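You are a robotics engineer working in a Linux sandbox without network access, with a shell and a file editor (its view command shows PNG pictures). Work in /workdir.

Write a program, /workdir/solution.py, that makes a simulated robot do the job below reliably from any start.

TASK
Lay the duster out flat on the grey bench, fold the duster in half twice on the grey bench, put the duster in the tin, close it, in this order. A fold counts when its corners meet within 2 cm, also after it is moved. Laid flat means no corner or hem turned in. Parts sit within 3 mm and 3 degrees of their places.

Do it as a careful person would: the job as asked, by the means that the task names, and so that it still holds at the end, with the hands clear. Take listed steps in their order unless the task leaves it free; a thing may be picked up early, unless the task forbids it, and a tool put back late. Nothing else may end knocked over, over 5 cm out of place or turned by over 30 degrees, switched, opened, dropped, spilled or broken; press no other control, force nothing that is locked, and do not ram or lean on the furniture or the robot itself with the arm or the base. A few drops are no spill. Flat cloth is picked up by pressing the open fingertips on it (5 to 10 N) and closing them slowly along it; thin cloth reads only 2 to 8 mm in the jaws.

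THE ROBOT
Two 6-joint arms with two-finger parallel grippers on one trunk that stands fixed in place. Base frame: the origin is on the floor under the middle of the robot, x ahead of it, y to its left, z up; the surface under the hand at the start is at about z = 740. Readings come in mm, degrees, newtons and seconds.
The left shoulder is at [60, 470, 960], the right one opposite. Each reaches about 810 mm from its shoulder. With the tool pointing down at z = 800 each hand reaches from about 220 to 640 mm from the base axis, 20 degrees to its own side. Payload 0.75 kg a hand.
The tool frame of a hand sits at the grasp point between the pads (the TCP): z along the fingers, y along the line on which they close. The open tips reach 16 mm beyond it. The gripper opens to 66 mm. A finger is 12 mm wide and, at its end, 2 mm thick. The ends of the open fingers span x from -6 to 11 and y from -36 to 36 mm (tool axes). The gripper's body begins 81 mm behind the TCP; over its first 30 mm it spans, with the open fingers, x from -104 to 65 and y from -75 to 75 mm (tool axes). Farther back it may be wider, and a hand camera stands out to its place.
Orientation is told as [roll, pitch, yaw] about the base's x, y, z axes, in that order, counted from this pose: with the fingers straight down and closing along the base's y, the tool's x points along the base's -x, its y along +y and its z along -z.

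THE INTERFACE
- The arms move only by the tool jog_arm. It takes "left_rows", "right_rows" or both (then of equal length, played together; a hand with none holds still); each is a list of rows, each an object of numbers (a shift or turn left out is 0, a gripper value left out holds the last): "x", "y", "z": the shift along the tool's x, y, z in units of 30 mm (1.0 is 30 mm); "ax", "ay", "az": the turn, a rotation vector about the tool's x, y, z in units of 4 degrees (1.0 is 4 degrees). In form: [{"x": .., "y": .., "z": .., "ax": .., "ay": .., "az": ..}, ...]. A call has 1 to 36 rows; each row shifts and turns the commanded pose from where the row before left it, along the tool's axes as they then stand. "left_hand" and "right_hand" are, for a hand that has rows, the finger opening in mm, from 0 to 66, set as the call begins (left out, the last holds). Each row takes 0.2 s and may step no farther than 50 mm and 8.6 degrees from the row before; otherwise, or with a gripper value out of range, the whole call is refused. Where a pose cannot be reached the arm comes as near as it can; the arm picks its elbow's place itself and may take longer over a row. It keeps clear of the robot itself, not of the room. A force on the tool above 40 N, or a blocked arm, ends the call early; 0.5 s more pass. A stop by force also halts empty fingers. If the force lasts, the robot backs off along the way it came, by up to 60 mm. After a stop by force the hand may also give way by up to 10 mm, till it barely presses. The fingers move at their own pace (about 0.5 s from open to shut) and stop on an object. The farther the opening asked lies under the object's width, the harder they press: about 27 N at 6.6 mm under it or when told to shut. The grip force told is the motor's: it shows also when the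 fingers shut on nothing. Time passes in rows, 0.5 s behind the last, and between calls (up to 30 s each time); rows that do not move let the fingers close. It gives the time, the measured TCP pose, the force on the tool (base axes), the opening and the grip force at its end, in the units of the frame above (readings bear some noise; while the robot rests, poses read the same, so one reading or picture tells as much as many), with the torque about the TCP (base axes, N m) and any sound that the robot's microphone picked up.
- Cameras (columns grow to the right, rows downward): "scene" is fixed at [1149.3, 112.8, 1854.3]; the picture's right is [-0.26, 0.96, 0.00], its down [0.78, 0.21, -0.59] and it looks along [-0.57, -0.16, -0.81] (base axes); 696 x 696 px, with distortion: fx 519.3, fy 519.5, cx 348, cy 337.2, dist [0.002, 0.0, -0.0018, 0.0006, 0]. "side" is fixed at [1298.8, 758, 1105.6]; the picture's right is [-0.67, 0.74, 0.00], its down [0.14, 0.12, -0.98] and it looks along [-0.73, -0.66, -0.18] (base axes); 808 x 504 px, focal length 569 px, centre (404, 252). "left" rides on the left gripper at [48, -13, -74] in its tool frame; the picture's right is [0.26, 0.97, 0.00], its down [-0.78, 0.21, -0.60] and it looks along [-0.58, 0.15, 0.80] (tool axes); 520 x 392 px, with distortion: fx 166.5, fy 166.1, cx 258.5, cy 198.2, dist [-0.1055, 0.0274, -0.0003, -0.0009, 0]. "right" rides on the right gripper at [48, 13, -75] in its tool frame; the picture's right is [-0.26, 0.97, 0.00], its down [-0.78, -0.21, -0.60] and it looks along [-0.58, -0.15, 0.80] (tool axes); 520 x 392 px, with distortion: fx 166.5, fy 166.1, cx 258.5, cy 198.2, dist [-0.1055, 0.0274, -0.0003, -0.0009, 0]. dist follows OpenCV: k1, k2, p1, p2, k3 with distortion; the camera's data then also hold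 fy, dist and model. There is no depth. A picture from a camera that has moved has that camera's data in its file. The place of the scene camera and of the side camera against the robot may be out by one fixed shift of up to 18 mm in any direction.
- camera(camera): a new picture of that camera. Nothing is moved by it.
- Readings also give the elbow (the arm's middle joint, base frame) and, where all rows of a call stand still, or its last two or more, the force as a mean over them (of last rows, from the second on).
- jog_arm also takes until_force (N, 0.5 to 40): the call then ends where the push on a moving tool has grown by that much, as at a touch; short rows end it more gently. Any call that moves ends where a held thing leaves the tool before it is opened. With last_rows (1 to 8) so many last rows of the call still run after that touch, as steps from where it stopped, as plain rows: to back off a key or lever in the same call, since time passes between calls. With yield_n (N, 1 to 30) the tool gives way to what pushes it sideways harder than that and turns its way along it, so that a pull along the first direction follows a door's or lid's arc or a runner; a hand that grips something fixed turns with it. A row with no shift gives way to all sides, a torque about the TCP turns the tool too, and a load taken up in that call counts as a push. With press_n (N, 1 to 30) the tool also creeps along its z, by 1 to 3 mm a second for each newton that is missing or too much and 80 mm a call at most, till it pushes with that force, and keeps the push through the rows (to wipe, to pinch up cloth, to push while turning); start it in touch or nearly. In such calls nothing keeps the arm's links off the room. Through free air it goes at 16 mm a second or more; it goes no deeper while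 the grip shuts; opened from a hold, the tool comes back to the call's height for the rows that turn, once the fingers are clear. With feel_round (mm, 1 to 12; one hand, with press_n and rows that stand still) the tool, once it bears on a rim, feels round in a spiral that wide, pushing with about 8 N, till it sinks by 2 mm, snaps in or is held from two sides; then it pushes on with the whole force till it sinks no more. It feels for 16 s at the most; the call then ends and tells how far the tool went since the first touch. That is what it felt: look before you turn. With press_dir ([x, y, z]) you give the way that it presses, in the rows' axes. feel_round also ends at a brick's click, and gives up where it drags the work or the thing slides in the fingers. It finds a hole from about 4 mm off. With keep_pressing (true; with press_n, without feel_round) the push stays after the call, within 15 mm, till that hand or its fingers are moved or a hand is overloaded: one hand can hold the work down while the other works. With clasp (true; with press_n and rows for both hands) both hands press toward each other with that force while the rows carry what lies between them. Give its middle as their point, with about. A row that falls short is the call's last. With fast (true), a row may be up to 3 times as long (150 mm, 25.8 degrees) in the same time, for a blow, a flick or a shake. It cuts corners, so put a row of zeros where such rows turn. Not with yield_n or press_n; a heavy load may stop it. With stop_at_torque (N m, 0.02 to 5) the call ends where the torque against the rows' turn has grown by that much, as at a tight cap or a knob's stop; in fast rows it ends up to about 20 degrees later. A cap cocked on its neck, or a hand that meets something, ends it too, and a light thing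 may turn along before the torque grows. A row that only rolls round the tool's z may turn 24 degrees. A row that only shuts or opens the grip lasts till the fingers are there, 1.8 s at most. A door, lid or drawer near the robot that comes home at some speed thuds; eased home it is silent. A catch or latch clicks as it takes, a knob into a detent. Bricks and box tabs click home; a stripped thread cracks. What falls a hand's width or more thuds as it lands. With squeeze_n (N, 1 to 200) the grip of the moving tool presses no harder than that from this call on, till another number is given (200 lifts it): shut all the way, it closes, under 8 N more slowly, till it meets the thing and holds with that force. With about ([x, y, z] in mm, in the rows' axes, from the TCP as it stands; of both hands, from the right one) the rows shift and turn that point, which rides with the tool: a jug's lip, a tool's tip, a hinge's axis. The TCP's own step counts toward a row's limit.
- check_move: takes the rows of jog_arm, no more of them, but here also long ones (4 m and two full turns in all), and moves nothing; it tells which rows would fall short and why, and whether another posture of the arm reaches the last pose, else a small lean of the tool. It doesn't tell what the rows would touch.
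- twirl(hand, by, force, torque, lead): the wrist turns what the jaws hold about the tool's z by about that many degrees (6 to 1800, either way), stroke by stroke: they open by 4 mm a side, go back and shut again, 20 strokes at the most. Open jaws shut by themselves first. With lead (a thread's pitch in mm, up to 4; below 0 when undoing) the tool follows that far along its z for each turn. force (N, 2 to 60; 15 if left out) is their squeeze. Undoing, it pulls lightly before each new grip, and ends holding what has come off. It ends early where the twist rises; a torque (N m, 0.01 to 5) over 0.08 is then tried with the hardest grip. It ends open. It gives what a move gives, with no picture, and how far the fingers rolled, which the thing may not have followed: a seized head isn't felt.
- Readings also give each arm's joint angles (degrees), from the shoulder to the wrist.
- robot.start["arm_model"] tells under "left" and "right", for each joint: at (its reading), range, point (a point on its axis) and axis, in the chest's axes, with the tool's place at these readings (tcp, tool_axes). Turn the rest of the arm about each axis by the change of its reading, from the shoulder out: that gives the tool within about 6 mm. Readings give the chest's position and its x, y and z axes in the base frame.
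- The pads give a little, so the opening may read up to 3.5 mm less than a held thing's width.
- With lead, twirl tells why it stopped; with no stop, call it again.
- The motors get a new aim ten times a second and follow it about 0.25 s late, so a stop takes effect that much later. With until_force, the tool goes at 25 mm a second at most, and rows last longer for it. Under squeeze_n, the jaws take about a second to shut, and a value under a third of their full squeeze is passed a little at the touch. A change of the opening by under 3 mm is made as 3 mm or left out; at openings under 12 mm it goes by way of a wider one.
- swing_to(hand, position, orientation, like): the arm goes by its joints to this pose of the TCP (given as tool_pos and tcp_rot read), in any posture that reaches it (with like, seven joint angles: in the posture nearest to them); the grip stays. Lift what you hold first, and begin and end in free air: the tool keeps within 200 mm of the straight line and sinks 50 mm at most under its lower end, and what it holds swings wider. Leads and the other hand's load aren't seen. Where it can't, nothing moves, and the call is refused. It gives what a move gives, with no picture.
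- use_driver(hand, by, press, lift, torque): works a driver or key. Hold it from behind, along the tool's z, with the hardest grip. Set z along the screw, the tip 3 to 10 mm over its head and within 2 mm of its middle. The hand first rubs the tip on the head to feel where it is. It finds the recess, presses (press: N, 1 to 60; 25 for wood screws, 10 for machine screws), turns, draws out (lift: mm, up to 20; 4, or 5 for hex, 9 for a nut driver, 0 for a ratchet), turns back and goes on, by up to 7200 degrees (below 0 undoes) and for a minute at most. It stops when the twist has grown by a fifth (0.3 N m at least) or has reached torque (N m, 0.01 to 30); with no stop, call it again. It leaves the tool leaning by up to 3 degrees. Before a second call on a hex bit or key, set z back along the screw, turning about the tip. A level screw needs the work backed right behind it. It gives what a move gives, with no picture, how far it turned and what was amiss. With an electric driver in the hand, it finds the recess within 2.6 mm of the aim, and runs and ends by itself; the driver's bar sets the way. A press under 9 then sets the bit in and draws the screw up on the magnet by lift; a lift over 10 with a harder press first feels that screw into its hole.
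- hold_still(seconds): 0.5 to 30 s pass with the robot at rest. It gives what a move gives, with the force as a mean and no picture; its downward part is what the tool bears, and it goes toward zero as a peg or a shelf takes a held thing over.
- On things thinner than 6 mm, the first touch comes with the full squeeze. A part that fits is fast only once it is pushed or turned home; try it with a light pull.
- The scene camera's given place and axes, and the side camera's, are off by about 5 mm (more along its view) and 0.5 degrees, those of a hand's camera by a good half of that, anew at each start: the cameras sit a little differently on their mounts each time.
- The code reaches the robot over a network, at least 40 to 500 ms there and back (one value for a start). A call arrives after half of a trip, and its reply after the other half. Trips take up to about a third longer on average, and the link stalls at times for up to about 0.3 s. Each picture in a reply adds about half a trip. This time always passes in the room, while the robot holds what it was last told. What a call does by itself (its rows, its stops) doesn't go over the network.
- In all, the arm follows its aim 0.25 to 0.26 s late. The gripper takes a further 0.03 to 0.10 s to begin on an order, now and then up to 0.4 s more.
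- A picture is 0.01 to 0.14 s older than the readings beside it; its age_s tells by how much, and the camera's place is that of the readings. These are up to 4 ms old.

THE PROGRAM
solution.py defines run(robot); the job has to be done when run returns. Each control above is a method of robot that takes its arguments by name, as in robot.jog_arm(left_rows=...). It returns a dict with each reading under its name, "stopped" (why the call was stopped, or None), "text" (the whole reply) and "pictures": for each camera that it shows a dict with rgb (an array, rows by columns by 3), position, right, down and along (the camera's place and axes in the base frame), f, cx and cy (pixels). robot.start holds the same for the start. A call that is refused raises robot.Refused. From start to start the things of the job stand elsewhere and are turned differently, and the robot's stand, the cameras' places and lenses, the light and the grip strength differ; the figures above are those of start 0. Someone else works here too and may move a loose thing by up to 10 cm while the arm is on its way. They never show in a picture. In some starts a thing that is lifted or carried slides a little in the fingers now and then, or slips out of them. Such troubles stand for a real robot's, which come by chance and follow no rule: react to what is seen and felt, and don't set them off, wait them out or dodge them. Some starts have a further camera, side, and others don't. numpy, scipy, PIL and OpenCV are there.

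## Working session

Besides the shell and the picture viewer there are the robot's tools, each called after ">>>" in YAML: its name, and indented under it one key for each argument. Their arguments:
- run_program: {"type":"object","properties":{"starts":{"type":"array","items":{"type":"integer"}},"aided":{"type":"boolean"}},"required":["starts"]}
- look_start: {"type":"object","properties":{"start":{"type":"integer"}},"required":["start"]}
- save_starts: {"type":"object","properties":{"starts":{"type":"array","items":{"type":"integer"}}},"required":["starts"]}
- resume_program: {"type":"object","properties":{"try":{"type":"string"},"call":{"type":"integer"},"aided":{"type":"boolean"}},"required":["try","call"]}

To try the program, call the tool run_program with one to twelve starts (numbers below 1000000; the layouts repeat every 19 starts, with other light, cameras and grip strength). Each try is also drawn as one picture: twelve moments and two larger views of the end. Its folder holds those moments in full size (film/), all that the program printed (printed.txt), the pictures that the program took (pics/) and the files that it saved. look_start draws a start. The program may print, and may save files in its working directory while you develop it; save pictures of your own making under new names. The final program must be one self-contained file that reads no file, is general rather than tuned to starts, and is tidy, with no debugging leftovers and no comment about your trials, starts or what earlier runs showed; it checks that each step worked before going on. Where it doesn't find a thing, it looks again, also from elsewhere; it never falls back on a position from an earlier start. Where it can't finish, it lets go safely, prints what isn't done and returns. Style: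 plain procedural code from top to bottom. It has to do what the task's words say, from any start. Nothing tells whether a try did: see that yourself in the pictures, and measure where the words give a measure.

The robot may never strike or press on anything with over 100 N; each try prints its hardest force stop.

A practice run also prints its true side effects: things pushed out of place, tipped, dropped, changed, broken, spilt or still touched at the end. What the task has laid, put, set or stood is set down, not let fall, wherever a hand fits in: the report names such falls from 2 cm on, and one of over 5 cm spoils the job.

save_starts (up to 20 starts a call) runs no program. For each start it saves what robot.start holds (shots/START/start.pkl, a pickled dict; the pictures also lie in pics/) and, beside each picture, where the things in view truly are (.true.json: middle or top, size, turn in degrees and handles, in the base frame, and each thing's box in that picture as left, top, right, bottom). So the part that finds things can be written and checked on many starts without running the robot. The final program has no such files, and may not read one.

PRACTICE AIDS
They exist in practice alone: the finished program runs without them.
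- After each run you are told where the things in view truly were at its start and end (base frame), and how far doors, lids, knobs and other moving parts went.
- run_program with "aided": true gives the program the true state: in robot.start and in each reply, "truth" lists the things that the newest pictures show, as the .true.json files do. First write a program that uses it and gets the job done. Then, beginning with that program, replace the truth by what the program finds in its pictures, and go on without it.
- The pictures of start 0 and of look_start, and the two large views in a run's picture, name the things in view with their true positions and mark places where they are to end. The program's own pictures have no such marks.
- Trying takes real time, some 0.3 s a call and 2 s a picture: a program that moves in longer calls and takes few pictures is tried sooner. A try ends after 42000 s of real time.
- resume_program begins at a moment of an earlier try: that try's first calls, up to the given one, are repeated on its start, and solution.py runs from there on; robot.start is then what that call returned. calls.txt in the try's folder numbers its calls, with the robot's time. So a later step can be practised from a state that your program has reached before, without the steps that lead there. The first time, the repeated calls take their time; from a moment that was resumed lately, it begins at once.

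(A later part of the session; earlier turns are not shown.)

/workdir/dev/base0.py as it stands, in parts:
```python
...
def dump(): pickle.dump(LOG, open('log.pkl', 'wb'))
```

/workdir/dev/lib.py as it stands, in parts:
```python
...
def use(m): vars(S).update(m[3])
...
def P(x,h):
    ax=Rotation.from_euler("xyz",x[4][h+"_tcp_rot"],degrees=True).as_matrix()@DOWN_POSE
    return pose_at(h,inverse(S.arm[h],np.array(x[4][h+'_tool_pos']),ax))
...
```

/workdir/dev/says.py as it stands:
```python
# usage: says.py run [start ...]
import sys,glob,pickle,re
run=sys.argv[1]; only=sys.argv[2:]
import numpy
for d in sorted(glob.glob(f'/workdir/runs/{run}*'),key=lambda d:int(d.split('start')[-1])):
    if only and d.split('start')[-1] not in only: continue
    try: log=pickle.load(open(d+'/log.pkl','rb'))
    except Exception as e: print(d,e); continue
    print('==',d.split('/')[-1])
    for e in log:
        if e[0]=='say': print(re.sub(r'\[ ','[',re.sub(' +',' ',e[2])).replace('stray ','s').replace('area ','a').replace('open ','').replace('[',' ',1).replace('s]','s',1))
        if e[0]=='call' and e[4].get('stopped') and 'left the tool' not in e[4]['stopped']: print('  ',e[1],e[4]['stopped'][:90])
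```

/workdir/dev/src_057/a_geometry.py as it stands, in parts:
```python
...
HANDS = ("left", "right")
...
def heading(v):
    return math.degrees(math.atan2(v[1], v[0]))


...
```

```bash
cd /workdir && cat > dev/t81.py <<'EOF'
import sys; exec(open('/workdir/dev/lib.py').read())
for r in sys.argv[1:]:
    for d in sorted(glob.glob(f'/workdir/runs/{r}_start*')):
        try: log = pickle.load(open(d+'/log.pkl','rb'))
        except Exception: continue
        fold=None
        for e in log:
            if e[0]=='mark' and e[2]=='fold1': fold=e; use(e); lv=[]; ld=[]; calls=[]
            if fold is None: continue
            if e[0]=='call': calls.append(e)
            if e[0]=='note' and e[2][0]=='level': lv.append('/'.join(e[2][1:]))
            if e[0]=='note' and e[2][0]=='landed': ld.append(e[2][1:])
            if e[0]=='note' and e[2][0]=='pinch':
                C=np.array(fold[4]['duster']['own_corners'])[:,:2]
                c=[x for x in calls if x[3].get('left_hand')==45.0][0]
                s=''
                for h in HANDS:
                    p,a=P(c,h)
                    dd=-cv2.pointPolygonTest(cv2.convexHull(C.astype(np.float32)),tuple(map(float,p[:2])),True)
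                    s+=f" {h[0]} {p[:2].round()} z{p[2]-740:.1f} in{-dd:.0f} yaw{heading(-a[:,0]):.0f} lean{math.degrees(math.asin(a[2,0])):.0f} roll{math.degrees(math.asin(a[2,1])):.1f} F{c[4][h+'_wrist_force'][2]:.0f} m{np.array(c[4][h+'_moment'])@a[:,0]:.2f}"
                print(d[-12:], e[2][1], s, lv[0], lv[-1], len(lv)); fold=None
EOF
python3 dev/t81.py 051 055 056 057 058
```

```text
/051_start43 [1.9, 1.9]  l [450. 108.] z-2.9 in12 yaw-91 lean-1 roll0.1 F9 m-0.04 r [ 445. -116.] z-0.4 in9 yaw89 lean-13 roll-0.1 F10 m0.03 0.43/-0.23 0.04/0.02 4
/051_start44 [1.9, 0.0]  l [412. 121.] z0.3 in12 yaw-90 lean-1 roll0.1 F11 m0.16 r [ 415. -119.] z-0.9 in-7 yaw90 lean-13 roll0.1 F9 m0.14 0.17/0.10 -0.01/-0.21 6
/051_start44 [1.6, 1.9]  l [419. 117.] z0.1 in17 yaw-91 lean-1 roll0.4 F11 m0.25 r [ 419. -108.] z0.2 in3 yaw89 lean-13 roll-0.1 F10 m-0.16 0.56/-0.44 0.12/0.06 2
/051_start45 [1.7, 1.7]  l [434. 116.] z-0.1 in8 yaw-89 lean-13 roll0.2 F11 m0.27 r [ 436. -110.] z-0.4 in10 yaw92 lean-0 roll-0.3 F9 m0.03 0.23/-0.16 -0.00/-0.01 3
/051_start45 [1.5, 1.9]  l [441. 116.] z-1.7 in9 yaw-91 lean-0 roll0.1 F8 m0.05 r [ 443. -107.] z0.8 in15 yaw90 lean-13 roll-0.3 F11 m-0.01 0.18/-0.42 -0.19/0.10 6
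/051_start47 [1.5, 1.9]  l [448. 114.] z-0.3 in13 yaw-90 lean-1 roll-0.2 F9 m0.06 r [ 450. -110.] z-0.2 in9 yaw90 lean-12 roll-0.2 F10 m-0.00 0.43/0.14 0.12/-0.09 3
/051_start48 [2.0, 1.8]  l [443. 119.] z-2.3 in6 yaw-89 lean-1 roll0.0 F12 m0.23 r [ 455. -102.] z-0.3 in17 yaw91 lean-13 roll-0.1 F10 m-0.22 0.42/-0.39 -0.03/-0.11 3
/051_start48 [2.0, 1.8]  l [438. 120.] z-2.1 in8 yaw-88 lean-1 roll0.0 F11 m0.19 r [450. -99.] z-0.2 in15 yaw92 lean-13 roll0.1 F10 m-0.06 0.23/-0.43 0.11/0.03 4
/051_start49 [1.6, 1.6]  l [377. 112.] z-0.4 in15 yaw-91 lean-1 roll-0.1 F8 m0.10 r [ 379. -112.] z2.1 in4 yaw90 lean-13 roll0.0 F10 m-0.03 0.44/-0.13 0.09/-0.12 3
/051_start50 [1.8, 1.9]  l [431. 115.] z-1.5 in20 yaw-90 lean-1 roll0.2 F10 m0.15 r [ 449. -103.] z4.7 in3 yaw93 lean-13 roll-0.9 F10 m-0.09 0.40/-0.36 -0.06/0.06 4
/051_start50 [1.8, 1.8]  l [433. 115.] z-1.5 in19 yaw-98 lean-0 roll0.2 F9 m0.02 r [ 413. -109.] z5.0 in2 yaw85 lean-13 roll-0.4 F9 m-0.05 0.48/-0.23 0.07/-0.07 3
/051_start51 [1.6, 1.9]  l [445. 109.] z-1.6 in10 yaw-91 lean-0 roll0.0 F10 m0.21 r [ 438. -116.] z-1.1 in12 yaw89 lean-13 roll0.0 F11 m-0.11 0.39/-0.26 0.06/-0.04 6
/051_start52 [1.8, 1.4]  l [373. 110.] z0.1 in8 yaw-89 lean-1 roll-0.1 F11 m-0.09 r [ 371. -115.] z0.3 in12 yaw91 lean-12 roll-0.2 F10 m-0.18 0.31/-0.16 0.01/-0.13 2
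/051_start53 [1.7, 0.0]  l [433. 117.] z-0.9 in7 yaw-89 lean-1 roll0.1 F10 m-0.00 r [ 434. -103.] z-0.4 in16 yaw92 lean-13 roll0.7 F11 m-0.02 0.41/-0.40 0.03/-0.04 6
/051_start53 [1.9, 1.9]  l [433. 118.] z-0.9 in8 yaw-89 lean-0 roll0.3 F12 m0.24 r [ 437. -104.] z-0.3 in17 yaw91 lean-13 roll0.3 F10 m-0.15 0.44/-0.38 -0.02/-0.03 6
/051_start53 [1.7, 1.9]  l [420. 109.] z-0.6 in17 yaw-89 lean-2 roll0.1 F3 m-0.04 r [ 408. -114.] z-1.0 in5 yaw91 lean-12 roll0.0 F1 m-0.01 0.42/0.30 -0.14/0.02 6
/051_start54 [1.6, 1.6]  l [436. 101.] z2.0 in27 yaw-91 lean-2 roll-0.0 F10 m0.01 r [ 443. -112.] z0.7 in4 yaw91 lean-13 roll-0.1 F11 m-0.22 0.47/-0.30 -0.10/-0.08 4
055_start135 [1.8, 1.8]  l [417. 106.] z0.5 in20 yaw-90 lean-2 roll0.4 F4 m0.09 r [ 403. -117.] z-2.8 in3 yaw90 lean-13 roll0.0 F5 m-0.10 0.41/-0.26 -0.06/0.14 6
055_start145 [1.8, 2.2]  l [408. 110.] z-0.8 in22 yaw-91 lean-1 roll-0.0 F11 m-0.06 r [ 418. -109.] z2.9 in4 yaw91 lean-13 roll-0.4 F10 m-0.00 0.43/-0.34 0.31/-0.03 6
055_start149 [1.8, 1.5]  l [437. 112.] z-2.4 in17 yaw-91 lean-1 roll-0.0 F9 m0.05 r [ 435. -109.] z2.0 in6 yaw90 lean-13 roll0.9 F10 m-0.17 0.46/-0.35 0.42/0.22 6
055_start154 [2.0, 2.0]  l [434. 117.] z-0.3 in11 yaw-90 lean-0 roll0.3 F11 m0.19 r [ 430. -102.] z-2.1 in15 yaw91 lean-13 roll-0.5 F10 m-0.08 0.37/-0.38 -0.00/0.26 6
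055_start168 [1.5, 1.5]  l [432. 102.] z-1.5 in19 yaw-88 lean-1 roll0.0 F7 m-0.05 r [ 439. -126.] z1.8 in-6 yaw92 lean-12 roll-0.3 F11 m-0.43 0.41/0.21 -0.09/0.34 6
055_start173 [1.9, 1.9]  l [440. 109.] z0.8 in18 yaw-91 lean-13 roll0.1 F8 m0.01 r [ 442. -108.] z-2.9 in8 yaw90 lean-2 roll-0.1 F9 m-0.07 0.41/-0.45 -0.12/0.05 3
055_start183 [1.9, 1.7]  l [412. 108.] z-1.6 in21 yaw-91 lean-1 roll-0.1 F9 m-0.17 r [ 415. -109.] z3.2 in6 yaw90 lean-13 roll0.1 F9 m0.19 0.46/-0.40 0.03/0.01 3
055_start192 [1.6, 1.9]  l [370. 110.] z-0.4 in13 yaw-93 lean-0 roll-0.0 F10 m-0.03 r [ 361. -113.] z-1.3 in9 yaw87 lean-13 roll-0.3 F12 m-0.26 0.19/-0.06 -0.08/-0.04 2
055_start202 [2.1, 1.8]  l [379. 114.] z-1.3 in16 yaw-93 lean-1 roll0.2 F10 m0.07 r [ 381. -112.] z-0.5 in2 yaw87 lean-12 roll-0.8 F12 m-0.00 0.30/0.22 -0.11/0.13 4
055_start206 [1.7, 2.0]  l [425. 112.] z-0.6 in15 yaw-90 lean-1 roll0.0 F10 m-0.12 r [ 425. -109.] z0.0 in11 yaw90 lean-13 roll-0.3 F11 m0.01 0.29/-0.40 -0.07/-0.08 2
056_start138 [2.2, 1.9]  l [428. 119.] z-1.5 in9 yaw-89 lean-12 roll0.0 F9 m0.03 r [ 433. -111.] z-0.5 in7 yaw91 lean-1 roll0.4 F8 m0.01 0.45/-0.42 -0.04/-0.40 6
056_start146 [2.1, 1.8]  l [401. 111.] z0.6 in17 yaw-90 lean-12 roll-0.0 F12 m0.18 r [ 404. -106.] z-2.7 in9 yaw91 lean-0 roll0.1 F9 m0.09 0.37/-0.37 0.12/-0.02 2
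056_start147 [2.0, 2.0]  l [374. 107.] z-0.8 in20 yaw-91 lean-1 roll-0.1 F9 m-0.02 r [ 376. -113.] z1.6 in5 yaw90 lean-13 roll-0.4 F10 m-0.22 0.45/-0.37 -0.03/-0.11 5
056_start150 [1.7, 2.0]  l [412. 102.] z0.9 in22 yaw-98 lean-13 roll-0.3 F10 m-0.05 r [ 380. -112.] z-1.3 in7 yaw82 lean-1 roll0.1 F11 m-0.04 0.43/-0.49 -0.08/-0.01 6
056_start151 [1.9, 2.0]  l [375. 116.] z-0.9 in7 yaw-92 lean-0 roll-0.0 F12 m0.03 r [ 375. -107.] z1.9 in15 yaw88 lean-13 roll-0.2 F12 m0.02 0.33/-0.19 -0.11/0.03 3
056_start152 [1.8, 1.8]  l [447.  87.] z-2.1 in19 yaw-89 lean-2 roll0.0 F9 m-0.04 r [ 446. -135.] z2.9 in4 yaw89 lean-13 roll0.2 F10 m0.00 0.40/-0.29 0.13/0.13 3
056_start211 [2.2, 2.2]  l [367. 112.] z-0.7 in14 yaw-89 lean-0 roll0.1 F12 m0.01 r [ 376. -115.] z-0.2 in5 yaw92 lean-13 roll0.1 F11 m-0.22 0.45/-0.34 0.12/0.02 6
056_start221 [1.9, 1.9]  l [430. 114.] z-2.2 in23 yaw-91 lean-1 roll-0.1 F10 m0.02 r [ 445. -112.] z3.9 in-3 yaw90 lean-13 roll-0.5 F10 m0.02 0.48/-0.39 0.07/0.06 3
056_start225 [1.6, 1.8]  l [375. 101.] z4.0 in18 yaw-89 lean-1 roll-0.1 F11 m0.24 r [ 378. -113.] z3.4 in10 yaw91 lean-13 roll-0.1 F10 m-0.14 0.35/-0.35 0.03/0.02 5
057_start212 [1.8, 2.1]  l [374. 168.] z-0.1 in9 yaw-87 lean-1 roll-0.1 F10 m-0.03 r [380. -53.] z-1.0 in13 yaw93 lean-13 roll0.1 F10 m-0.04 0.27/-0.49 -0.11/0.10 4
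057_start214 [2.0, 2.1]  l [390. 112.] z-0.7 in14 yaw-86 lean-1 roll0.0 F11 m0.06 r [ 402. -108.] z0.5 in13 yaw95 lean-13 roll0.0 F10 m-0.09 0.48/-0.41 0.01/0.05 3
057_start214 [1.8, 2.2]  l [377. 114.] z-0.8 in11 yaw-90 lean-1 roll0.2 F10 m-0.01 r [ 378. -113.] z-0.5 in9 yaw92 lean-13 roll-0.5 F12 m-0.23 0.45/-0.08 0.03/-0.04 2
057_start216 [1.7, 1.7]  l [375. 112.] z-2.5 in15 yaw-92 lean-1 roll-0.3 F10 m0.10 r [ 369. -100.] z-0.9 in14 yaw88 lean-14 roll0.1 F10 m0.02 0.44/-0.37 -0.08/-0.07 5
057_start219 [1.5, 2.0]  l [415. 109.] z-3.2 in19 yaw-89 lean-1 roll-0.5 F11 m0.05 r [ 436. -108.] z1.8 in11 yaw91 lean-14 roll-0.2 F12 m-0.31 0.52/-0.39 0.07/0.10 5
057_start220 [2.0, 0.0]  l [372. 134.] z0.2 in15 yaw-88 lean-0 roll-0.4 F2 m-0.08 r [376. -94.] z-0.1 in-1 yaw92 lean-12 roll0.5 F1 m0.07 0.34/-0.37 0.02/-0.07 6
057_start220 [1.7, 1.7]  l [381. 135.] z0.1 in18 yaw-90 lean-1 roll-0.1 F8 m0.03 r [380. -85.] z0.3 in7 yaw90 lean-13 roll-0.2 F8 m-0.12 0.41/-0.36 0.00/-0.07 3
057_start223 [1.9, 2.0]  l [370. 112.] z0.4 in10 yaw-89 lean-1 roll-0.1 F10 m-0.04 r [ 375. -112.] z1.5 in10 yaw91 lean-12 roll-0.1 F12 m-0.03 0.35/-0.01 -0.12/-0.04 2
057_start227 [2.2, 2.0]  l [373. 118.] z-1.5 in6 yaw-90 lean-1 roll-0.0 F11 m0.09 r [ 368. -108.] z1.0 in9 yaw89 lean-12 roll-0.1 F10 m-0.05 0.43/-0.26 -0.18/-0.03 6
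057_start228 [1.8, 1.8]  l [412. 115.] z-1.0 in7 yaw-92 lean-0 roll0.0 F10 m-0.10 r [ 407. -121.] z5.1 in2 yaw87 lean-13 roll-0.2 F10 m-0.28 0.46/-0.29 -0.12/-0.11 5
057_start228 [1.8, 0.0]  l [377. 117.] z-1.0 in8 yaw-90 lean-1 roll0.1 F10 m0.03 r [ 369. -118.] z4.5 in3 yaw89 lean-13 roll0.2 F9 m-0.12 0.41/-0.30 -0.10/0.17 6
057_start228 [1.8, 1.8]  l [387. 117.] z-1.1 in14 yaw-92 lean-1 roll0.1 F10 m0.11 r [ 376. -111.] z5.4 in6 yaw88 lean-13 roll0.1 F12 m-0.04 0.47/-0.34 0.11/-0.02 3
058_start229 [1.7, 0.0]  l [381. 167.] z1.3 in9 yaw-91 lean-1 roll0.3 F3 m0.01 r [370. -57.] z-1.3 in7 yaw90 lean-13 roll0.1 F-1 m0.08 0.18/0.31 0.00/-0.58 6
058_start229 [2.1, 2.1]  l [384. 166.] z1.2 in10 yaw-90 lean-1 roll0.3 F10 m0.21 r [380. -54.] z-0.2 in13 yaw91 lean-13 roll-0.2 F9 m-0.01 0.28/-0.18 -0.21/0.08 6
058_start230 [1.9, 1.5]  l [441. 110.] z-1.4 in19 yaw-90 lean-1 roll0.3 F10 m0.18 r [ 436. -114.] z-0.7 in-1 yaw91 lean-12 roll0.5 F11 m0.12 0.47/-0.39 0.11/0.10 2
058_start231 [1.6, 1.9]  l [373. 154.] z0.8 in11 yaw-89 lean-13 roll-0.1 F9 m-0.12 r [379. -66.] z-1.7 in12 yaw90 lean-2 roll0.2 F9 m0.02 0.28/-0.54 -0.06/-0.05 3
058_start233 [1.4, 0.0]  l [443. 120.] z-2.4 in9 yaw-90 lean-1 roll0.1 F10 m0.02 r [ 438. -107.] z-0.1 in5 yaw89 lean-13 roll-0.1 F9 m-0.30 0.56/0.10 0.13/-0.06 6
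058_start233 [1.7, 2.0]  l [449. 108.] z-2.3 in15 yaw-91 lean-1 roll0.0 F11 m-0.03 r [ 447. -113.] z0.4 in4 yaw89 lean-13 roll0.4 F10 m-0.03 0.41/-0.43 0.11/-0.00 3
058_start234 [1.7, 1.7]  l [373. 116.] z-1.2 in13 yaw-90 lean-0 roll0.2 F11 m0.15 r [ 376. -113.] z-0.2 in4 yaw90 lean-12 roll-0.8 F10 m-0.00 0.08/0.33 0.02/-0.05 3
058_start235 [1.8, 1.8]  l [374. 115.] z-0.5 in11 yaw-90 lean-0 roll0.1 F9 m0.12 r [ 376. -108.] z0.9 in11 yaw91 lean-13 roll-0.1 F10 m0.03 0.27/-0.28 -0.04/-0.04 4
058_start236 [1.8, 1.9]  l [442. 111.] z-1.6 in9 yaw-90 lean-0 roll-0.2 F10 m-0.05 r [ 450. -110.] z-0.4 in15 yaw90 lean-13 roll0.1 F10 m0.02 0.26/-0.45 -0.04/-0.22 6
058_start237 [1.7, 0.0]  l [371. 117.] z-1.8 in9 yaw-90 lean-0 roll-0.1 F9 m0.13 r [ 373. -116.] z0.7 in-0 yaw89 lean-12 roll0.1 F14 m-0.09 0.37/0.32 -0.06/-0.02 5
058_start237 [1.7, 0.0]  l [377. 112.] z-1.8 in16 yaw-90 lean-1 roll-0.2 F9 m0.07 r [ 379. -110.] z1.2 in8 yaw90 lean-13 roll-0.1 F12 m-0.24 0.47/-0.30 0.04/-0.12 6
058_start237 [1.7, 1.7]  l [398. 110.] z-1.8 in18 yaw-91 lean-1 roll-0.2 F10 m-0.03 r [ 391. -114.] z1.3 in5 yaw90 lean-12 roll0.2 F12 m-0.00 0.47/-0.33 0.00/0.12 5
058_start238 [1.9, 0.0]  l [393. 113.] z-0.8 in9 yaw-91 lean-1 roll-0.1 F11 m0.06 r [ 375. -118.] z0.4 in3 yaw88 lean-12 roll0.2 F10 m-0.07 0.40/-0.38 -0.08/-0.19 6
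058_start238 [1.9, 1.9]  l [404. 115.] z-0.8 in9 yaw-90 lean-1 roll-0.1 F11 m0.02 r [ 399. -108.] z1.0 in13 yaw89 lean-13 roll0.3 F11 m-0.27 0.48/-0.35 -0.04/-0.25 6
058_start239 [1.9, 1.9]  l [411. 133.] z-1.4 in18 yaw-96 lean-1 roll0.0 F10 m0.15 r [387. -76.] z0.9 in17 yaw85 lean-14 roll0.3 F10 m0.13 0.40/-0.36 0.10/0.07 4
058_start240 [1.7, 1.7]  l [359. 114.] z-1.1 in14 yaw-85 lean-0 roll-0.1 F10 m-0.07 r [ 385. -108.] z1.6 in4 yaw96 lean-13 roll-0.4 F10 m0.16 0.37/-0.40 -0.10/-0.08 2
```

```bash
cd /workdir && head -c 1500 runs/058_start239/calls.txt; echo; ls runs/058_start239/pics | head -12; ls runs/058_start239/pics | wc -l; ls runs/058_start239/film; cat runs/058_start239/printed.txt | tail -30; cat dev/names.py; df -h /workdir | tail -1; du -sh runs
```

```text
1 0.1 s camera
2 0.5 s camera
3 0.9 s camera
4 3.4 s jog_arm
5 3.5 s camera
6 3.7 s camera
7 7.7 s jog_arm
8 7.8 s camera
9 8.0 s camera
10 11.8 s jog_arm
11 11.9 s camera
12 12.1 s camera
13 16.2 s jog_arm
14 16.3 s camera
15 16.5 s camera
16 18.8 s jog_arm
17 19.0 s camera
18 19.2 s camera
19 23.4 s jog_arm
20 23.5 s camera
21 23.7 s camera
22 28.6 s jog_arm
23 28.7 s camera
24 29.5 s camera
25 32.1 s jog_arm
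26 33.2 s jog_arm
27 33.4 s camera
28 34.5 s jog_arm
29 36.3 s jog_arm
30 38.4 s jog_arm
31 38.5 s camera
32 41.3 s jog_arm
33 42.4 s jog_arm
34 42.5 s camera
35 44.3 s jog_arm
36 45.6 s jog_arm
37 46.4 s jog_arm
38 48.4 s jog_arm
39 49.7 s jog_arm
40 50.9 s jog_arm
41 52.7 s jog_arm
42 55.0 s jog_arm
43 55.1 s camera
44 55.5 s camera
45 61.6 s jog_arm
46 61.7 s camera
47 61.9 s camera
48 64.1 s jog_arm
49 64.9 s jog_arm
50 65.7 s jog_arm
51 66.9 s jog_arm
52 68.8 s jog_arm
53 69.8 s jog_arm
54 70.8 s jog_arm
55 72.0 s jog_arm
56 73.0 s jog_arm
57 74.2 s jog_arm
58 75.3 s jog_arm
59 76.9 s jog_arm
60 78.4 s jog_arm
61 80.0 s jog_arm
62 81.6 s jog_arm
63 85.1 s jog_arm
64 86.1 s jog_arm
65 87.2 s jog_arm
66 88.2 s jog_arm
67 89.2 s jog_arm
68 90.5 s jog_arm
69 91.7 s jog_arm
70 91.8 s camera
71 94.8 s jog_arm
72 95.0 s camera
73 95.2 s camera
74 96.7 s jog_arm
75 98.1 s jog_arm
76 99.3 s jog_arm
77 99.5 s camera
78 99.6 s camera
79 102.2 s jog_arm
80 103.6 s jog_arm
81 103.8 s camera
82 103.9 s camera
83 105.9 s jog_arm
84 107.3 s jog_arm
85 112.2 s jog_arm
86 112.4 s c
000_left.json
000_left.png
000_right.json
000_right.png
000_scene.json
000_scene.png
000_side.json
000_side.png
001_scene.json
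001_scene.png
002_scene.json
002_scene.png
176
00_0s.png
01_23s.png
02_44s.png
03_78s.png
04_112s.png
05_144s.png
06_185s.png
07_241s.png
08_294s.png
09_323s.png
10_345s.png
11_371s.png
wall 1774
# undefined global names in a file
import sys,ast,builtins,symtable
src=open(sys.argv[1]).read(); top=symtable.symtable(src,'f','exec'); known={s.get_name() for s in top.get_symbols() if s.is_assigned() or s.is_imported() or s.is_namespace()}|set(dir(builtins)); used=set()
def walk(t):
    for s in t.get_symbols():
        if s.is_global() and s.is_referenced():
            used.add(s.get_name())
            if s.get_name() not in known: print('undefined',s.get_name(),'in',t.get_name())
    for c in t.get_children(): walk(c)
walk(top)
if len(sys.argv)>2: print('unused',sorted(known-used-set(dir(builtins))))
/dev/vda        252G  6.8G   75G   9% /
5.2G	runs
```

```bash
cd /workdir && grep -n "note(\|glance(\|mark(\|witness(\|confess(\|shot(" src/*.py
```

```text
src/c_motion.py:168:    note("closely", hand, name, thing - S.things[name], agree, heights, quiet=agree >= 22)
src/c_motion.py:191:    note("calibrated", *[f"{share:.2f}/{count}" for share, count in agree.values()])
src/d_cloth.py:153:    note("box", view.name, found, found[:2] - box[:2], f"{on_rim:.2f}", quiet=True)
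src/d_cloth.py:167:            witness(outline)
src/e_grips.py:80:        note("landed", *misses.values(), quiet=True)
src/e_grips.py:91:        note("level", *[f"{m:.2f}" for m in uneven.values()], quiet=True)
src/e_grips.py:116:        note("pinch", [S.arm[hand].gap for hand in empty], quiet=all(map(holds, empty)))
src/e_grips.py:181:    note("taut", apart)
src/e_grips.py:189:    note("lay", quick, *tell_heights(), quiet=True)
src/f_flatten.py:77:            note("corner gone", hand)
src/f_flatten.py:107:    glance(*HANDS)
src/f_flatten.py:120:    glance(*HANDS)
src/f_flatten.py:135:    note("round", min(gaps), quiet=min(gaps) > APART / 2)
src/f_flatten.py:146:        note("no hang", yaws, apart)
src/f_flatten.py:149:    note("length", length)
src/f_flatten.py:152:        note("no path", yaws, apart)
src/f_flatten.py:183:    glance(*HANDS)
src/f_flatten.py:197:    note("smooth", norm(tips[0] - tips[2]), norm(tips[1] - tips[3]))
src/f_flatten.py:257:    note("drag", hand, pose[0])
src/f_flatten.py:286:            confess(pair)
src/f_flatten.py:293:            note(reason)
src/g_fold.py:25:    glance("side", quiet=True)
src/g_fold.py:70:    mark("fold1")
src/g_fold.py:74:    mark("pinched")
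src/g_fold.py:75:    glance("side")
src/g_fold.py:119:    note("uneven", left + right, left - right)
src/g_fold.py:138:    mark("ridge")
src/g_fold.py:146:        note("depth", found)
src/g_fold.py:152:    shot("bitten")
src/g_fold.py:162:    shot("nipped")
src/g_fold.py:179:    shot("drawn")
src/g_fold.py:207:    note("packet", sides, f"{area_of(outline) / np.prod(sides):.2f}")
src/g_fold.py:228:            mark("fold2")
src/g_fold.py:273:    note("taken", S.arm["right"].gap, *tell_corners("side"))
src/g_fold.py:312:    witness(outline)
src/g_fold.py:321:    mark("carry")
src/g_fold.py:328:    mark("over")
src/h_lid.py:69:    note("lid moved", bool(hold), S.things["lid"][:2] - goal[:2])
src/h_lid.py:100:    note("low", pose_of(hand)[0] - end[0])
src/h_lid.py:102:    note("down", pose_of(hand)[0] - end[0], S.arm[hand].gap)
src/h_lid.py:117:    note("tin again", found - tin, agree)
src/h_lid.py:128:    note("free", lid_on_tin(), rim, top)
src/h_lid.py:137:        mark("lid")
src/i_main.py:14:        mark("flat")
src/i_main.py:17:            mark("strip")
src/i_main.py:19:            mark("packet")
src/i_main.py:23:            note(reason)
src/i_main.py:35:        mark("cal")
```

```bash
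cd /workdir && python3 dev/says.py 058 230 | tail -75; python3 dev/sees.py 6 058_start230:140:700
```

```text
== 058_start230
 21 22s calibrated 0.99/202 1.00/659 1.00/467
 36 45s lid moved True [0.2 -1.9]
 37 45s SEE [253 138] s46 a0.49 | 0.43 [113 114 118 157 187 264] top 43
 37 45s pair 180.0 r c3/8 l c0/9
 64 82s taut 205.4
 65 82s length 132.0
 81 102s SEE [223 237] s19 a0.90 | 0.88 [206 230 245 246 323 332] top 30
 81 102s smooth 328.0 321.9
 93 119s SEE [234 236] s21 a0.95 | 0.93 [228 233 245 246 326 347] top 19
 93 119s smooth 347.4 331.2
 105 136s SEE [232 242] s16 a0.96 | 0.94 [232 242 245 246 336 346] top 18
 105 136s smooth 341.1 333.4
 117 152s SEE [233 242] s8 a0.98 | 0.97 [240 242 245 246 337 351] top 14
 143 186s SEE [136 248] s10 a0.58 | 0.51 [8 13 237 245 246 254] top 19
 157 203s depth 11.0
 167 213s depth 3.0
 175 221s shot bitten [327.4 41.6 8.6] gap 3.1 grip 0.0 F -2.8 [4 13 234 236 246 248] top 33.0
 183 232s shot nipped [349.5 37.4 3.5] gap 2.0 grip 6.3 F 0.1 [7 8 236 242 243 249] top 32.0
 186 236s shot drawn [310.9 36.1 30.7] gap 2.0 grip 6.2 F 1.6 [2 7 224 226 229 231] top 60.0
 192 241s shot nipped [402.5 36.4 16.5] gap 1.9 grip 32.1 F -0.3 [11 30 207 218 223 234] top 57.0
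 200 248s shot nipped [359.3 37.4 16.3] gap 2.4 grip 1.9 F -0.5 [11 34 197 208 223 234] top 57.0
 204 255s SEE [156 201] s50 a0.43 | 0.35 [11 34 199 210 224 235] top 57
 216 274s SEE [147 214] s38 a0.47 | 0.37 [11 33 206 216 233 243] top 58
 222 280s SEE [147 214] s38 a0.47 | 0.37 [11 33 206 216 233 243] top 58
 222 280s pair 180.0 r c2/7 l c1/1
 252 317s taut 295.5
 253 317s length 134.0
 269 336s SEE [103 303] s32 a0.45 | 0.44 [136 146 169 194 206 323] top 26
 269 336s pair 0.0 l c1/7 r c2/9
 296 373s taut 151.2
 297 373s length 130.0
 313 394s SEE [201 232] s114 a0.51 | 0.46 [64 153 153 196 213 295] top 25
 313 394s pair 180.0 r c2/5 l c1/10
 339 428s taut 220.3
 340 428s length 132.0
 356 452s SEE [211 235] s137 a0.51 | 0.51 [83 166 201 235 244 309] top 26
 356 452s pair 180.0 r c2/8 l c1/10
 380 485s taut 217.3
 381 485s length 126.0
 397 506s SEE [112 315] s70 a0.44 | 0.43 [77 129 159 168 233 314] top 31
 397 506s pair 180.0 r c2/8 l c1/10
 414 533s taut 218.0
 415 533s length 90.0
 431 554s SEE [102 292] s42 a0.45 | 0.44 [101 110 129 188 239 306] top 29
 431 554s pair 180.0 r c2/8 l c1/11
 452 584s taut 222.9
 453 584s length 82.0
 469 604s SEE [85 275] s33 a0.37 | 0.35 [71 111 127 165 238 290] top 31
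 469 604s pair 0.0 l c0/66 r c3/106
 476 614s SEE [85 275] s33 a0.37 | 0.35 [71 111 127 165 238 290] top 31
 476 614s pair 0.0 l c0/66 r c2/11
 483 623s SEE [85 275] s33 a0.37 | 0.35 [71 111 127 165 238 290] top 31
 483 623s pair 0.0 l c0/67 r c2/54
 517 663s taut 308.6
 518 663s length 134.0
 534 682s SEE [147 309] s100 a0.45 | 0.46 [54 173 209 227 242 345] top 26
 534 682s pair 180.0 r c1/7 l c0/52
 541 693s SEE [147 309] s100 a0.45 | 0.46 [54 173 209 227 242 345] top 26
 541 693s pair 180.0 r c2/2 l c1/8
 558 716s pinch [0.0, 2.4]
 581 743s taut 224.0
 582 743s length 170.0
 598 763s SEE [127 290] s84 a0.43 | 0.44 [85 144 169 184 239 312] top 24
 598 763s pair 180.0 r c2/11 l c1/10
 622 793s pinch [0.0, 1.5]
```

View /workdir/pics/m.png

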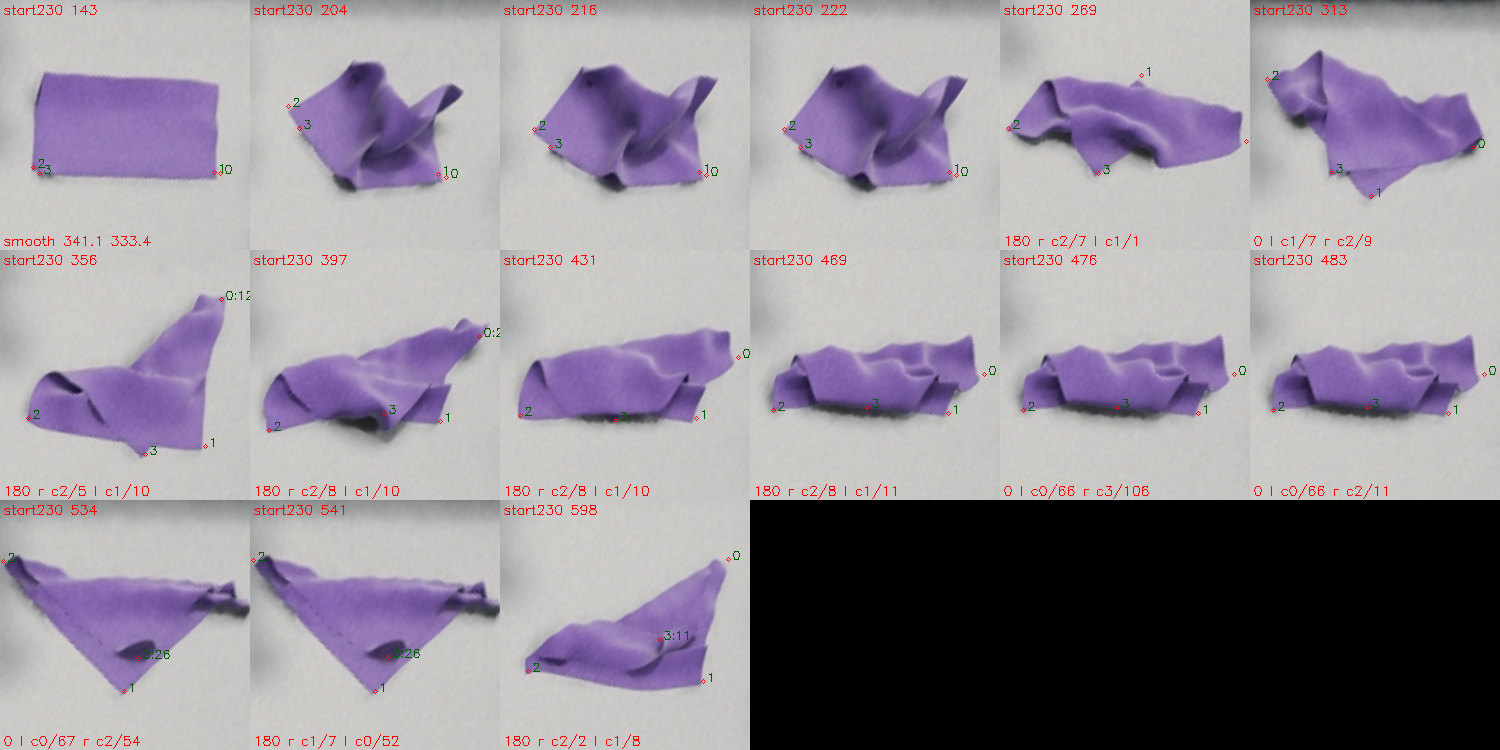

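```bash
cd /workdir && python3 dev/t50.py 051; python3 dev/t50.py 057; cat dev/t50.py
```

```text
051_start43  37 |f 35 |n 33 |f 31 27 |n 43 |n 59 |f 87 99/16 99/19 98/15 |n 82 |f 67 89 84 95/7 96/8 100/3 FLAT
       |n
051_start44  30 |f 79 |f 79 |n 63 84 80 86 |f 68 75 84 80 83 |n 90 101/15 101/18 101/18 |f 89 98/10 100/4 FLAT FLAT
051_start45  46 |f 67 72 96/10 96/8 100/5 FLAT
       |f 44 |n 53 |f 38 |n 51 |n 70 62 62 |f 73 101/7 FLAT
       |n 62 62 57 |f 51 |f
051_start46  46 |f 46 |f 46 |f 49 27 |f 37 |n 48 |f 54 |n 55 |f 35 |n 35 |f 28 |n 36 |f 37 |f 40 |n 63 65 |n 84 88 92/20 92/19 93/20 |f 92/41 93/38 98/24 98/25 98/24 |f 69 |f
051_start47  37 |n 37 |f 60 66 80 79 91/11 95/6 99/5 FLAT
051_start48  41 |f 43 |n 79 80 96/10 98/16 99/15 99/16 |f 78 |n 82 |n 84 91/23 96/25 90 96/26 |f 78 |f 57 77 92/13 96/10 99/10 FLAT
       |f 45 |n 78 |f 80 78 97/9 98/10 99/6 FLAT
051_start49  38 |f 76 88 82 89 |f 64 |n 68 |f 81 84 79 87 74 88 |n 91/23 100/7 FLAT
051_start50  46 |f 68 93/23 99/8 FLAT
       |f 94/25 99/9 FLAT
       |f 42 |n 46 |f 77 82
051_start51  40 |f 88 92/51 83 91/37 |n 72 80 95/8 96/6 96/7 |f 82 100/5 FLAT
       |n 44 |f 27 |f 38 |n 42 |n 43 |n
051_start52  34 |f 34 |n 34 |f 34 37 |f 26 |n 56 |f 84 93/19 96/12 97/9 98/11 |f 84 86 93/20 92/24 94/20 |f 93/32 95/17 95/15 |n 83 82 101/7 FLAT
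       |f 68 79 94/25 95/30 95/28 |f 71 84 94/30
051_start53  42 |f 60 65 86 90 96/28 94/25 96/28 |f 77 88 96/16 98/7 FLAT FLAT
       |f 47 |f 92/19 97/10 100/7 FLAT
       |f
051_start54  48 |f 79 96/7 100/5 FLAT
57_start210  37 |f 32 |n 28 |n 31 |f 33 |f 33 46 |f 49 |n 47 |n 84 87 94/14 96/17 99/17 98/18 99/17 |n 73 |n 60 |f 68 |n 73 |n 45 |f 53 |n 53 |n 53 |n 53 35 |n 38 |f 40 |n 41 |n
57_start212  45 |f 44 |f 52 |n 63 |f 69 73 77 84 84 90 84 89 |n 71 91/21 100/10 100/11 101/11 |f 74 87 88 97/6 98/7 97/7 |n 79 96/12 99/7 FLAT
57_start213  37 |f 54 |n 66 88 92/41 89 96/33 92/24 95/30 |f 68 66 90 87 92/44 90 94/37 91/27 |f 73 86 94/33 89 94/34 |n 95/40 90 96/30 |f 71 81 89 85 90 |n 75 90 94/34 91/21
57_start214  37 |f 37 |f 31 |n 63 |n 70 97/11 96/8 97/9 |f 85 100/7 FLAT
       |n 25 |f 50 |f 61 59 77 78 80 78 82 |n 75 88 99/10 99/12 99/7 FLAT
57_start215  34 |f 34 |f 88 97/19 98/20 101/18 101/18 101/18 |f 92/17 96/17 99/18 100/17 101/19 |f 89 99/17 100/18 101/18 101/18 |f 80 90 99/19 99/18 99/18 |f 76 92/18 91/24 93/17 |f 80 83 88 92/19 92/21 91/17 |n 62 |n
57_start216  44 |f 56 60 93/11 91/11 94/16 |n 88 94/22 98/13 98/8 FLAT
       |n 39 |f 33 |f 33 |n 45 |f 41 |n 36 |f 36 |n 35 |n 35 38 |f 40 |n 45 |n 40 |f 67 |n
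57_start217  40 |f 45 |f 36 |n 35 |f 66 74 67 72 |n 70 |f 69 |n 81 91/31 93/30 95/35 95/23 92/28 |n 73 72 86 87 88 |f 68 74 73 66 |n 87
57_start219  40 |n 43 |n 47 |f 46 |f 79 85 91/19 97/28 95/21 98/27 |n 93/23 99/25 100/16 100/15 |f 84 89 102/12 102/12 101/11 |n 68 68 96/8 99/8 99/9 100/10 |f 80 96/10 100/9 FLAT
57_start220  40 |f 75 |n 95/11 98/8 99/5 FLAT FLAT
57_start223  33 |n 52 |f 64 77 72 83 77 82 |n 86 101/6 FLAT
       |n 50 |f 40 |n 77 |f 65 |n 88 91/18 98/13 98/12 98/12 |n
57_start227  34 |f 69 |n 55 |f 51 |n 60 |n 31 |n 32 |f 32 |f 38 |n 44 |f 50 |n 57 65 76 80 83 79 82 |f 69 |n 93/19 100/11 101/10 FLAT
57_start228  37 |f 56 94/9 101/6 FLAT
       |f 39 |n 62 |f 70 |n 74 76 102/4 FLAT FLAT
import pickle,glob,re,sys
import numpy as np
tot=[0,0]; 
for r in sys.argv[1:]:
  for d in sorted(glob.glob(f'/workdir/runs/{r}*'),key=lambda d:int(d.split('start')[-1])):
    try: log=pickle.load(open(d+'/log.pkl','rb'))
    except Exception: continue
    s=''; flat=True; T=None
    for e in log:
        if e[0]=='mark':
            T=e[4].get('duster') if e[4] else None
            if e[2]=='flat': s+=' FLAT'; flat=False
        if e[0]!='say': continue
        if ' pair ' in e[2]:
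            if not flat: s+='\n      '
            flat=True; s+=' |'+('n' if 'pair 0.0' in e[2] else 'f')
        m=re.search(r'(\d+)s\] SEE \[\s*(\d+)\s+(\d+)\] stray (\d+) area ([\d.]+)',e[2])
        if m and flat:
            a=float(m[5]); s+=f' {int(a*100)}'+(f'/{m[4]}' if a>0.9 else '')
    print(d[-11:],s)
```

```bash
cd /workdir && cat > dev/t82.py <<'EOF'
import pickle,glob,re,sys
import numpy as np
rows=[]
for r in sys.argv[1:]:
  for d in sorted(glob.glob(f'/workdir/runs/{r}*')):
    try: log=pickle.load(open(d+'/log.pkl','rb'))
    except Exception: continue
    area=None; cur=None
    for e in log:
        if e[0]=='note' and cur is not None:
            if e[2][0]=='pinch': cur['pinch'].append(e[2][1])
            if e[2][0]=='taut': cur['taut']=e[2][1]; cur['gaps']=gaps; cur['n']=e[1]
            if e[2][0]=='length': cur['length']=e[2][1]
        if e[0]=='call' and e[2]=='jog_arm': gaps=(e[4]['left_finger_gap'],e[4]['right_finger_gap'])
        if e[0]!='say': continue
        m=re.search(r'pair ([\d.]+) (\w) c(\d)/(\d+) (\w) c(\d)/(\d+)',e[2])
        if m: cur=dict(run=d[-12:],before=area,c=(int(m[3]),int(m[6])),d=(int(m[4]),int(m[7])),pinch=[])
        m=re.search(r'area ([\d.]+)',e[2])
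        if m:
            area=float(m[1])
            if cur is not None and 'length' in cur: cur['after']=area; rows.append(cur)
            cur=None
def kind(r):
    t=[x<16 for x in r['d']]
    if all(t) and r['c'][0]!=r['c'][1]: return 'adj' if (r['c'][0]-r['c'][1])%2 else 'diag'
    return 'one' if any(t) else 'none'
low=[r for r in rows if r['before']<0.6]
for k in ('adj','diag','one','none'):
    R=[r for r in low if kind(r)==k]
    print(k,len(R),'open after',sum(r['after']>0.58 for r in R))
for r in sorted([r for r in low if kind(r)=='adj'],key=lambda r:r['length']):
    print(r['run'],r['n'],r['before'],r['c'],r['gaps'],round(r['taut']),r['length'],r['after'])
pickle.dump(rows,open('/tmp/rows.pkl','wb'))
EOF
python3 dev/t82.py 051 054 055 056 057 058
```

```text
adj 91 open after 60
diag 18 open after 2
one 51 open after 18
none 27 open after 4
/051_start45 255 0.53 (2, 1) (2.5, 2.3) 224 48.0 0.38
/051_start45 614 0.58 (3, 0) (1.9, 2.5) 209 64.0 0.51
058_start230 452 0.45 (2, 1) (2.6, 1.7) 223 82.0 0.37
056_start142 140 0.36 (2, 1) (2.1, 1.8) 194 84.0 0.38
058_start230 414 0.44 (2, 1) (2.0, 1.5) 218 90.0 0.45
058_start233 291 0.51 (2, 3) (2.7, 2.0) 213 90.0 0.68
057_start216 442 0.39 (2, 1) (2.0, 1.7) 220 116.0 0.33
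/051_start45 64 0.46 (3, 0) (1.9, 2.5) 224 124.0 0.67
057_start216 68 0.44 (3, 0) (1.0, 2.3) 220 124.0 0.56
056_start211 63 0.41 (3, 0) (1.8, 2.2) 212 126.0 0.68
058_start230 380 0.51 (2, 1) (2.0, 1.5) 217 126.0 0.44
058_start230 296 0.45 (1, 2) (1.5, 1.9) 151 130.0 0.51
058_start230 64 0.49 (3, 0) (1.5, 2.2) 205 132.0 0.9
058_start230 339 0.51 (2, 1) (2.2, 1.7) 220 132.0 0.51
/054_start59 58 0.46 (3, 0) (1.6, 2.0) 201 134.0 0.75
058_start230 252 0.47 (2, 1) (1.5, 1.9) 295 134.0 0.45
/051_start50 620 0.42 (1, 2) (1.8, 2.2) 187 136.0 0.46
/054_start69 68 0.47 (3, 0) (1.7, 2.3) 205 136.0 0.77
055_start145 75 0.47 (3, 0) (1.7, 2.1) 202 136.0 0.51
057_start223 488 0.5 (3, 0) (1.5, 1.5) 312 136.0 0.4
054_start116 66 0.46 (3, 0) (1.3, 2.0) 222 140.0 0.71
055_start149 74 0.44 (3, 0) (2.0, 2.2) 206 140.0 0.73
058_start235 76 0.45 (3, 0) (1.2, 11.5) 190 140.0 0.63
054_start116 290 0.35 (3, 0) (2.9, 2.0) 205 142.0 0.44
/054_start92 65 0.43 (3, 0) (1.8, 2.2) 221 142.0 0.77
055_start192 66 0.48 (3, 0) (1.9, 13.8) 214 142.0 0.77
058_start236 67 0.41 (3, 0) (2.1, 1.7) 215 142.0 0.75
/051_start53 59 0.42 (3, 0) (1.7, 12.5) 209 144.0 0.6
055_start173 60 0.45 (3, 0) (1.5, 13.0) 205 144.0 0.72
055_start187 309 0.32 (0, 3) (1.6, 2.4) 181 144.0 0.34
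056_start221 62 0.43 (3, 0) (1.3, 2.1) 217 146.0 0.68
054_start126 61 0.46 (3, 0) (1.7, 12.3) 205 148.0 0.65
055_start145 152 0.54 (3, 0) (2.2, 2.3) 209 148.0 0.85
055_start154 63 0.47 (3, 0) (2.0, 2.3) 217 148.0 0.78
055_start187 349 0.34 (0, 3) (1.6, 2.8) 184 148.0 0.29
057_start227 150 0.55 (0, 1) (1.6, 1.8) 255 148.0 0.51
054_start130 61 0.47 (3, 0) (1.1, 2.1) 212 150.0 0.62
055_start187 80 0.43 (3, 0) (1.6, 2.2) 207 150.0 0.76
056_start148 62 0.46 (3, 0) (1.5, 2.3) 217 150.0 0.62
/054_start78 61 0.47 (3, 0) (1.8, 2.1) 202 152.0 0.7
056_start225 60 0.48 (3, 0) (1.6, 12.5) 216 152.0 0.55
058_start229 123 0.46 (1, 2) (2.5, 2.1) 188 152.0 0.7
058_start240 62 0.46 (3, 0) (1.7, 12.2) 211 152.0 0.64
/051_start46 384 0.29 (0, 3) (2.4, 1.8) 162 154.0 0.36
/051_start51 553 0.38 (0, 1) (2.6, 1.9) 154 154.0 0.42
056_start151 72 0.35 (2, 3) (2.4, 2.4) 120 154.0 0.51
054_start111 55 0.54 (3, 0) (1.2, 12.2) 181 156.0 0.69
/054_start88 62 0.47 (3, 0) (1.5, 13.5) 218 156.0 0.64
055_start164 138 0.38 (1, 0) (11.3, 2.5) 185 156.0 0.44
055_start168 58 0.45 (3, 0) (1.5, 2.1) 202 156.0 0.93
057_start223 528 0.4 (3, 2) (2.4, 2.0) 176 156.0 0.77
/051_start52 189 0.56 (1, 2) (2.2, 2.2) 123 160.0 0.84
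057_start210 604 0.45 (1, 0) (1.7, 2.0) 195 160.0 0.53
058_start234 66 0.37 (2, 3) (2.0, 2.0) 160 160.0 0.68
/051_start50 72 0.46 (3, 0) (1.6, 2.1) 224 162.0 0.68
/051_start54 60 0.48 (3, 0) (1.3, 2.1) 211 162.0 0.79
056_start146 67 0.43 (2, 3) (2.1, 2.1) 162 162.0 0.8
/054_start73 63 0.51 (3, 0) (1.4, 1.6) 218 164.0 0.6
/054_start97 64 0.52 (3, 0) (1.6, 1.8) 220 164.0 0.73
055_start183 62 0.48 (3, 0) (1.7, 1.9) 211 164.0 0.7
056_start147 97 0.55 (2, 1) (2.0, 2.0) 224 164.0 0.72
058_start239 69 0.43 (2, 3) (1.9, 1.9) 175 164.0 0.86
055_start135 79 0.47 (3, 0) (1.4, 13.3) 212 166.0 0.8
057_start223 108 0.52 (2, 1) (2.2, 1.7) 211 166.0 0.64
058_start231 64 0.5 (2, 3) (1.8, 1.9) 149 166.0 0.77
055_start145 111 0.51 (1, 2) (1.7, 2.7) 214 168.0 0.54
056_start150 66 0.35 (2, 3) (2.0, 2.0) 153 170.0 0.85
058_start230 581 0.45 (2, 1) (2.2, 1.4) 224 170.0 0.43
057_start213 114 0.54 (2, 3) (2.2, 2.0) 207 172.0 0.66
054_start107 67 0.47 (3, 0) (1.1, 1.9) 186 174.0 0.69
/051_start50 661 0.46 (0, 1) (2.2, 1.6) 206 178.0 0.77
057_start220 63 0.4 (2, 3) (2.0, 2.2) 154 178.0 0.75
/051_start44 65 0.3 (2, 3) (1.9, 2.2) 177 180.0 0.79
055_start206 64 0.47 (3, 0) (1.5, 1.5) 219 180.0 0.9
056_start152 70 0.41 (2, 3) (1.4, 1.8) 125 180.0 0.52
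056_start142 260 0.49 (1, 2) (2.4, 1.8) 196 184.0 0.59
/051_start51 60 0.4 (2, 3) (2.2, 1.9) 176 186.0 0.88
056_start151 125 0.51 (0, 1) (1.9, 1.9) 219 190.0 0.84
056_start225 101 0.55 (1, 2) (1.6, 2.1) 213 190.0 0.95
057_start215 93 0.34 (2, 3) (2.0, 1.5) 198 190.0 0.88
057_start216 842 0.4 (1, 0) (2.0, 1.3) 215 190.0 0.67
057_start227 187 0.51 (2, 3) (2.3, 2.0) 192 192.0 0.6
058_start229 274 0.55 (0, 1) (1.9, 1.9) 229 192.0 0.67
/051_start50 306 0.37 (2, 1) (1.6, 1.8) 228 194.0 0.94
055_start202 60 0.44 (3, 0) (1.8, 2.1) 233 194.0 0.47
057_start214 148 0.31 (1, 2) (1.8, 1.7) 214 198.0 0.63
055_start164 255 0.34 (1, 2) (2.0, 1.8) 173 200.0 0.6
057_start217 178 0.35 (2, 3) (2.0, 2.0) 163 218.0 0.66
055_start164 56 0.45 (3, 0) (1.7, 0.0) 197 226.0 0.44
/051_start51 596 0.42 (1, 2) (2.6, 2.2) 176 234.0 0.43
056_start137 75 0.38 (2, 3) (0.0, 2.2) 120 236.0 0.31
```

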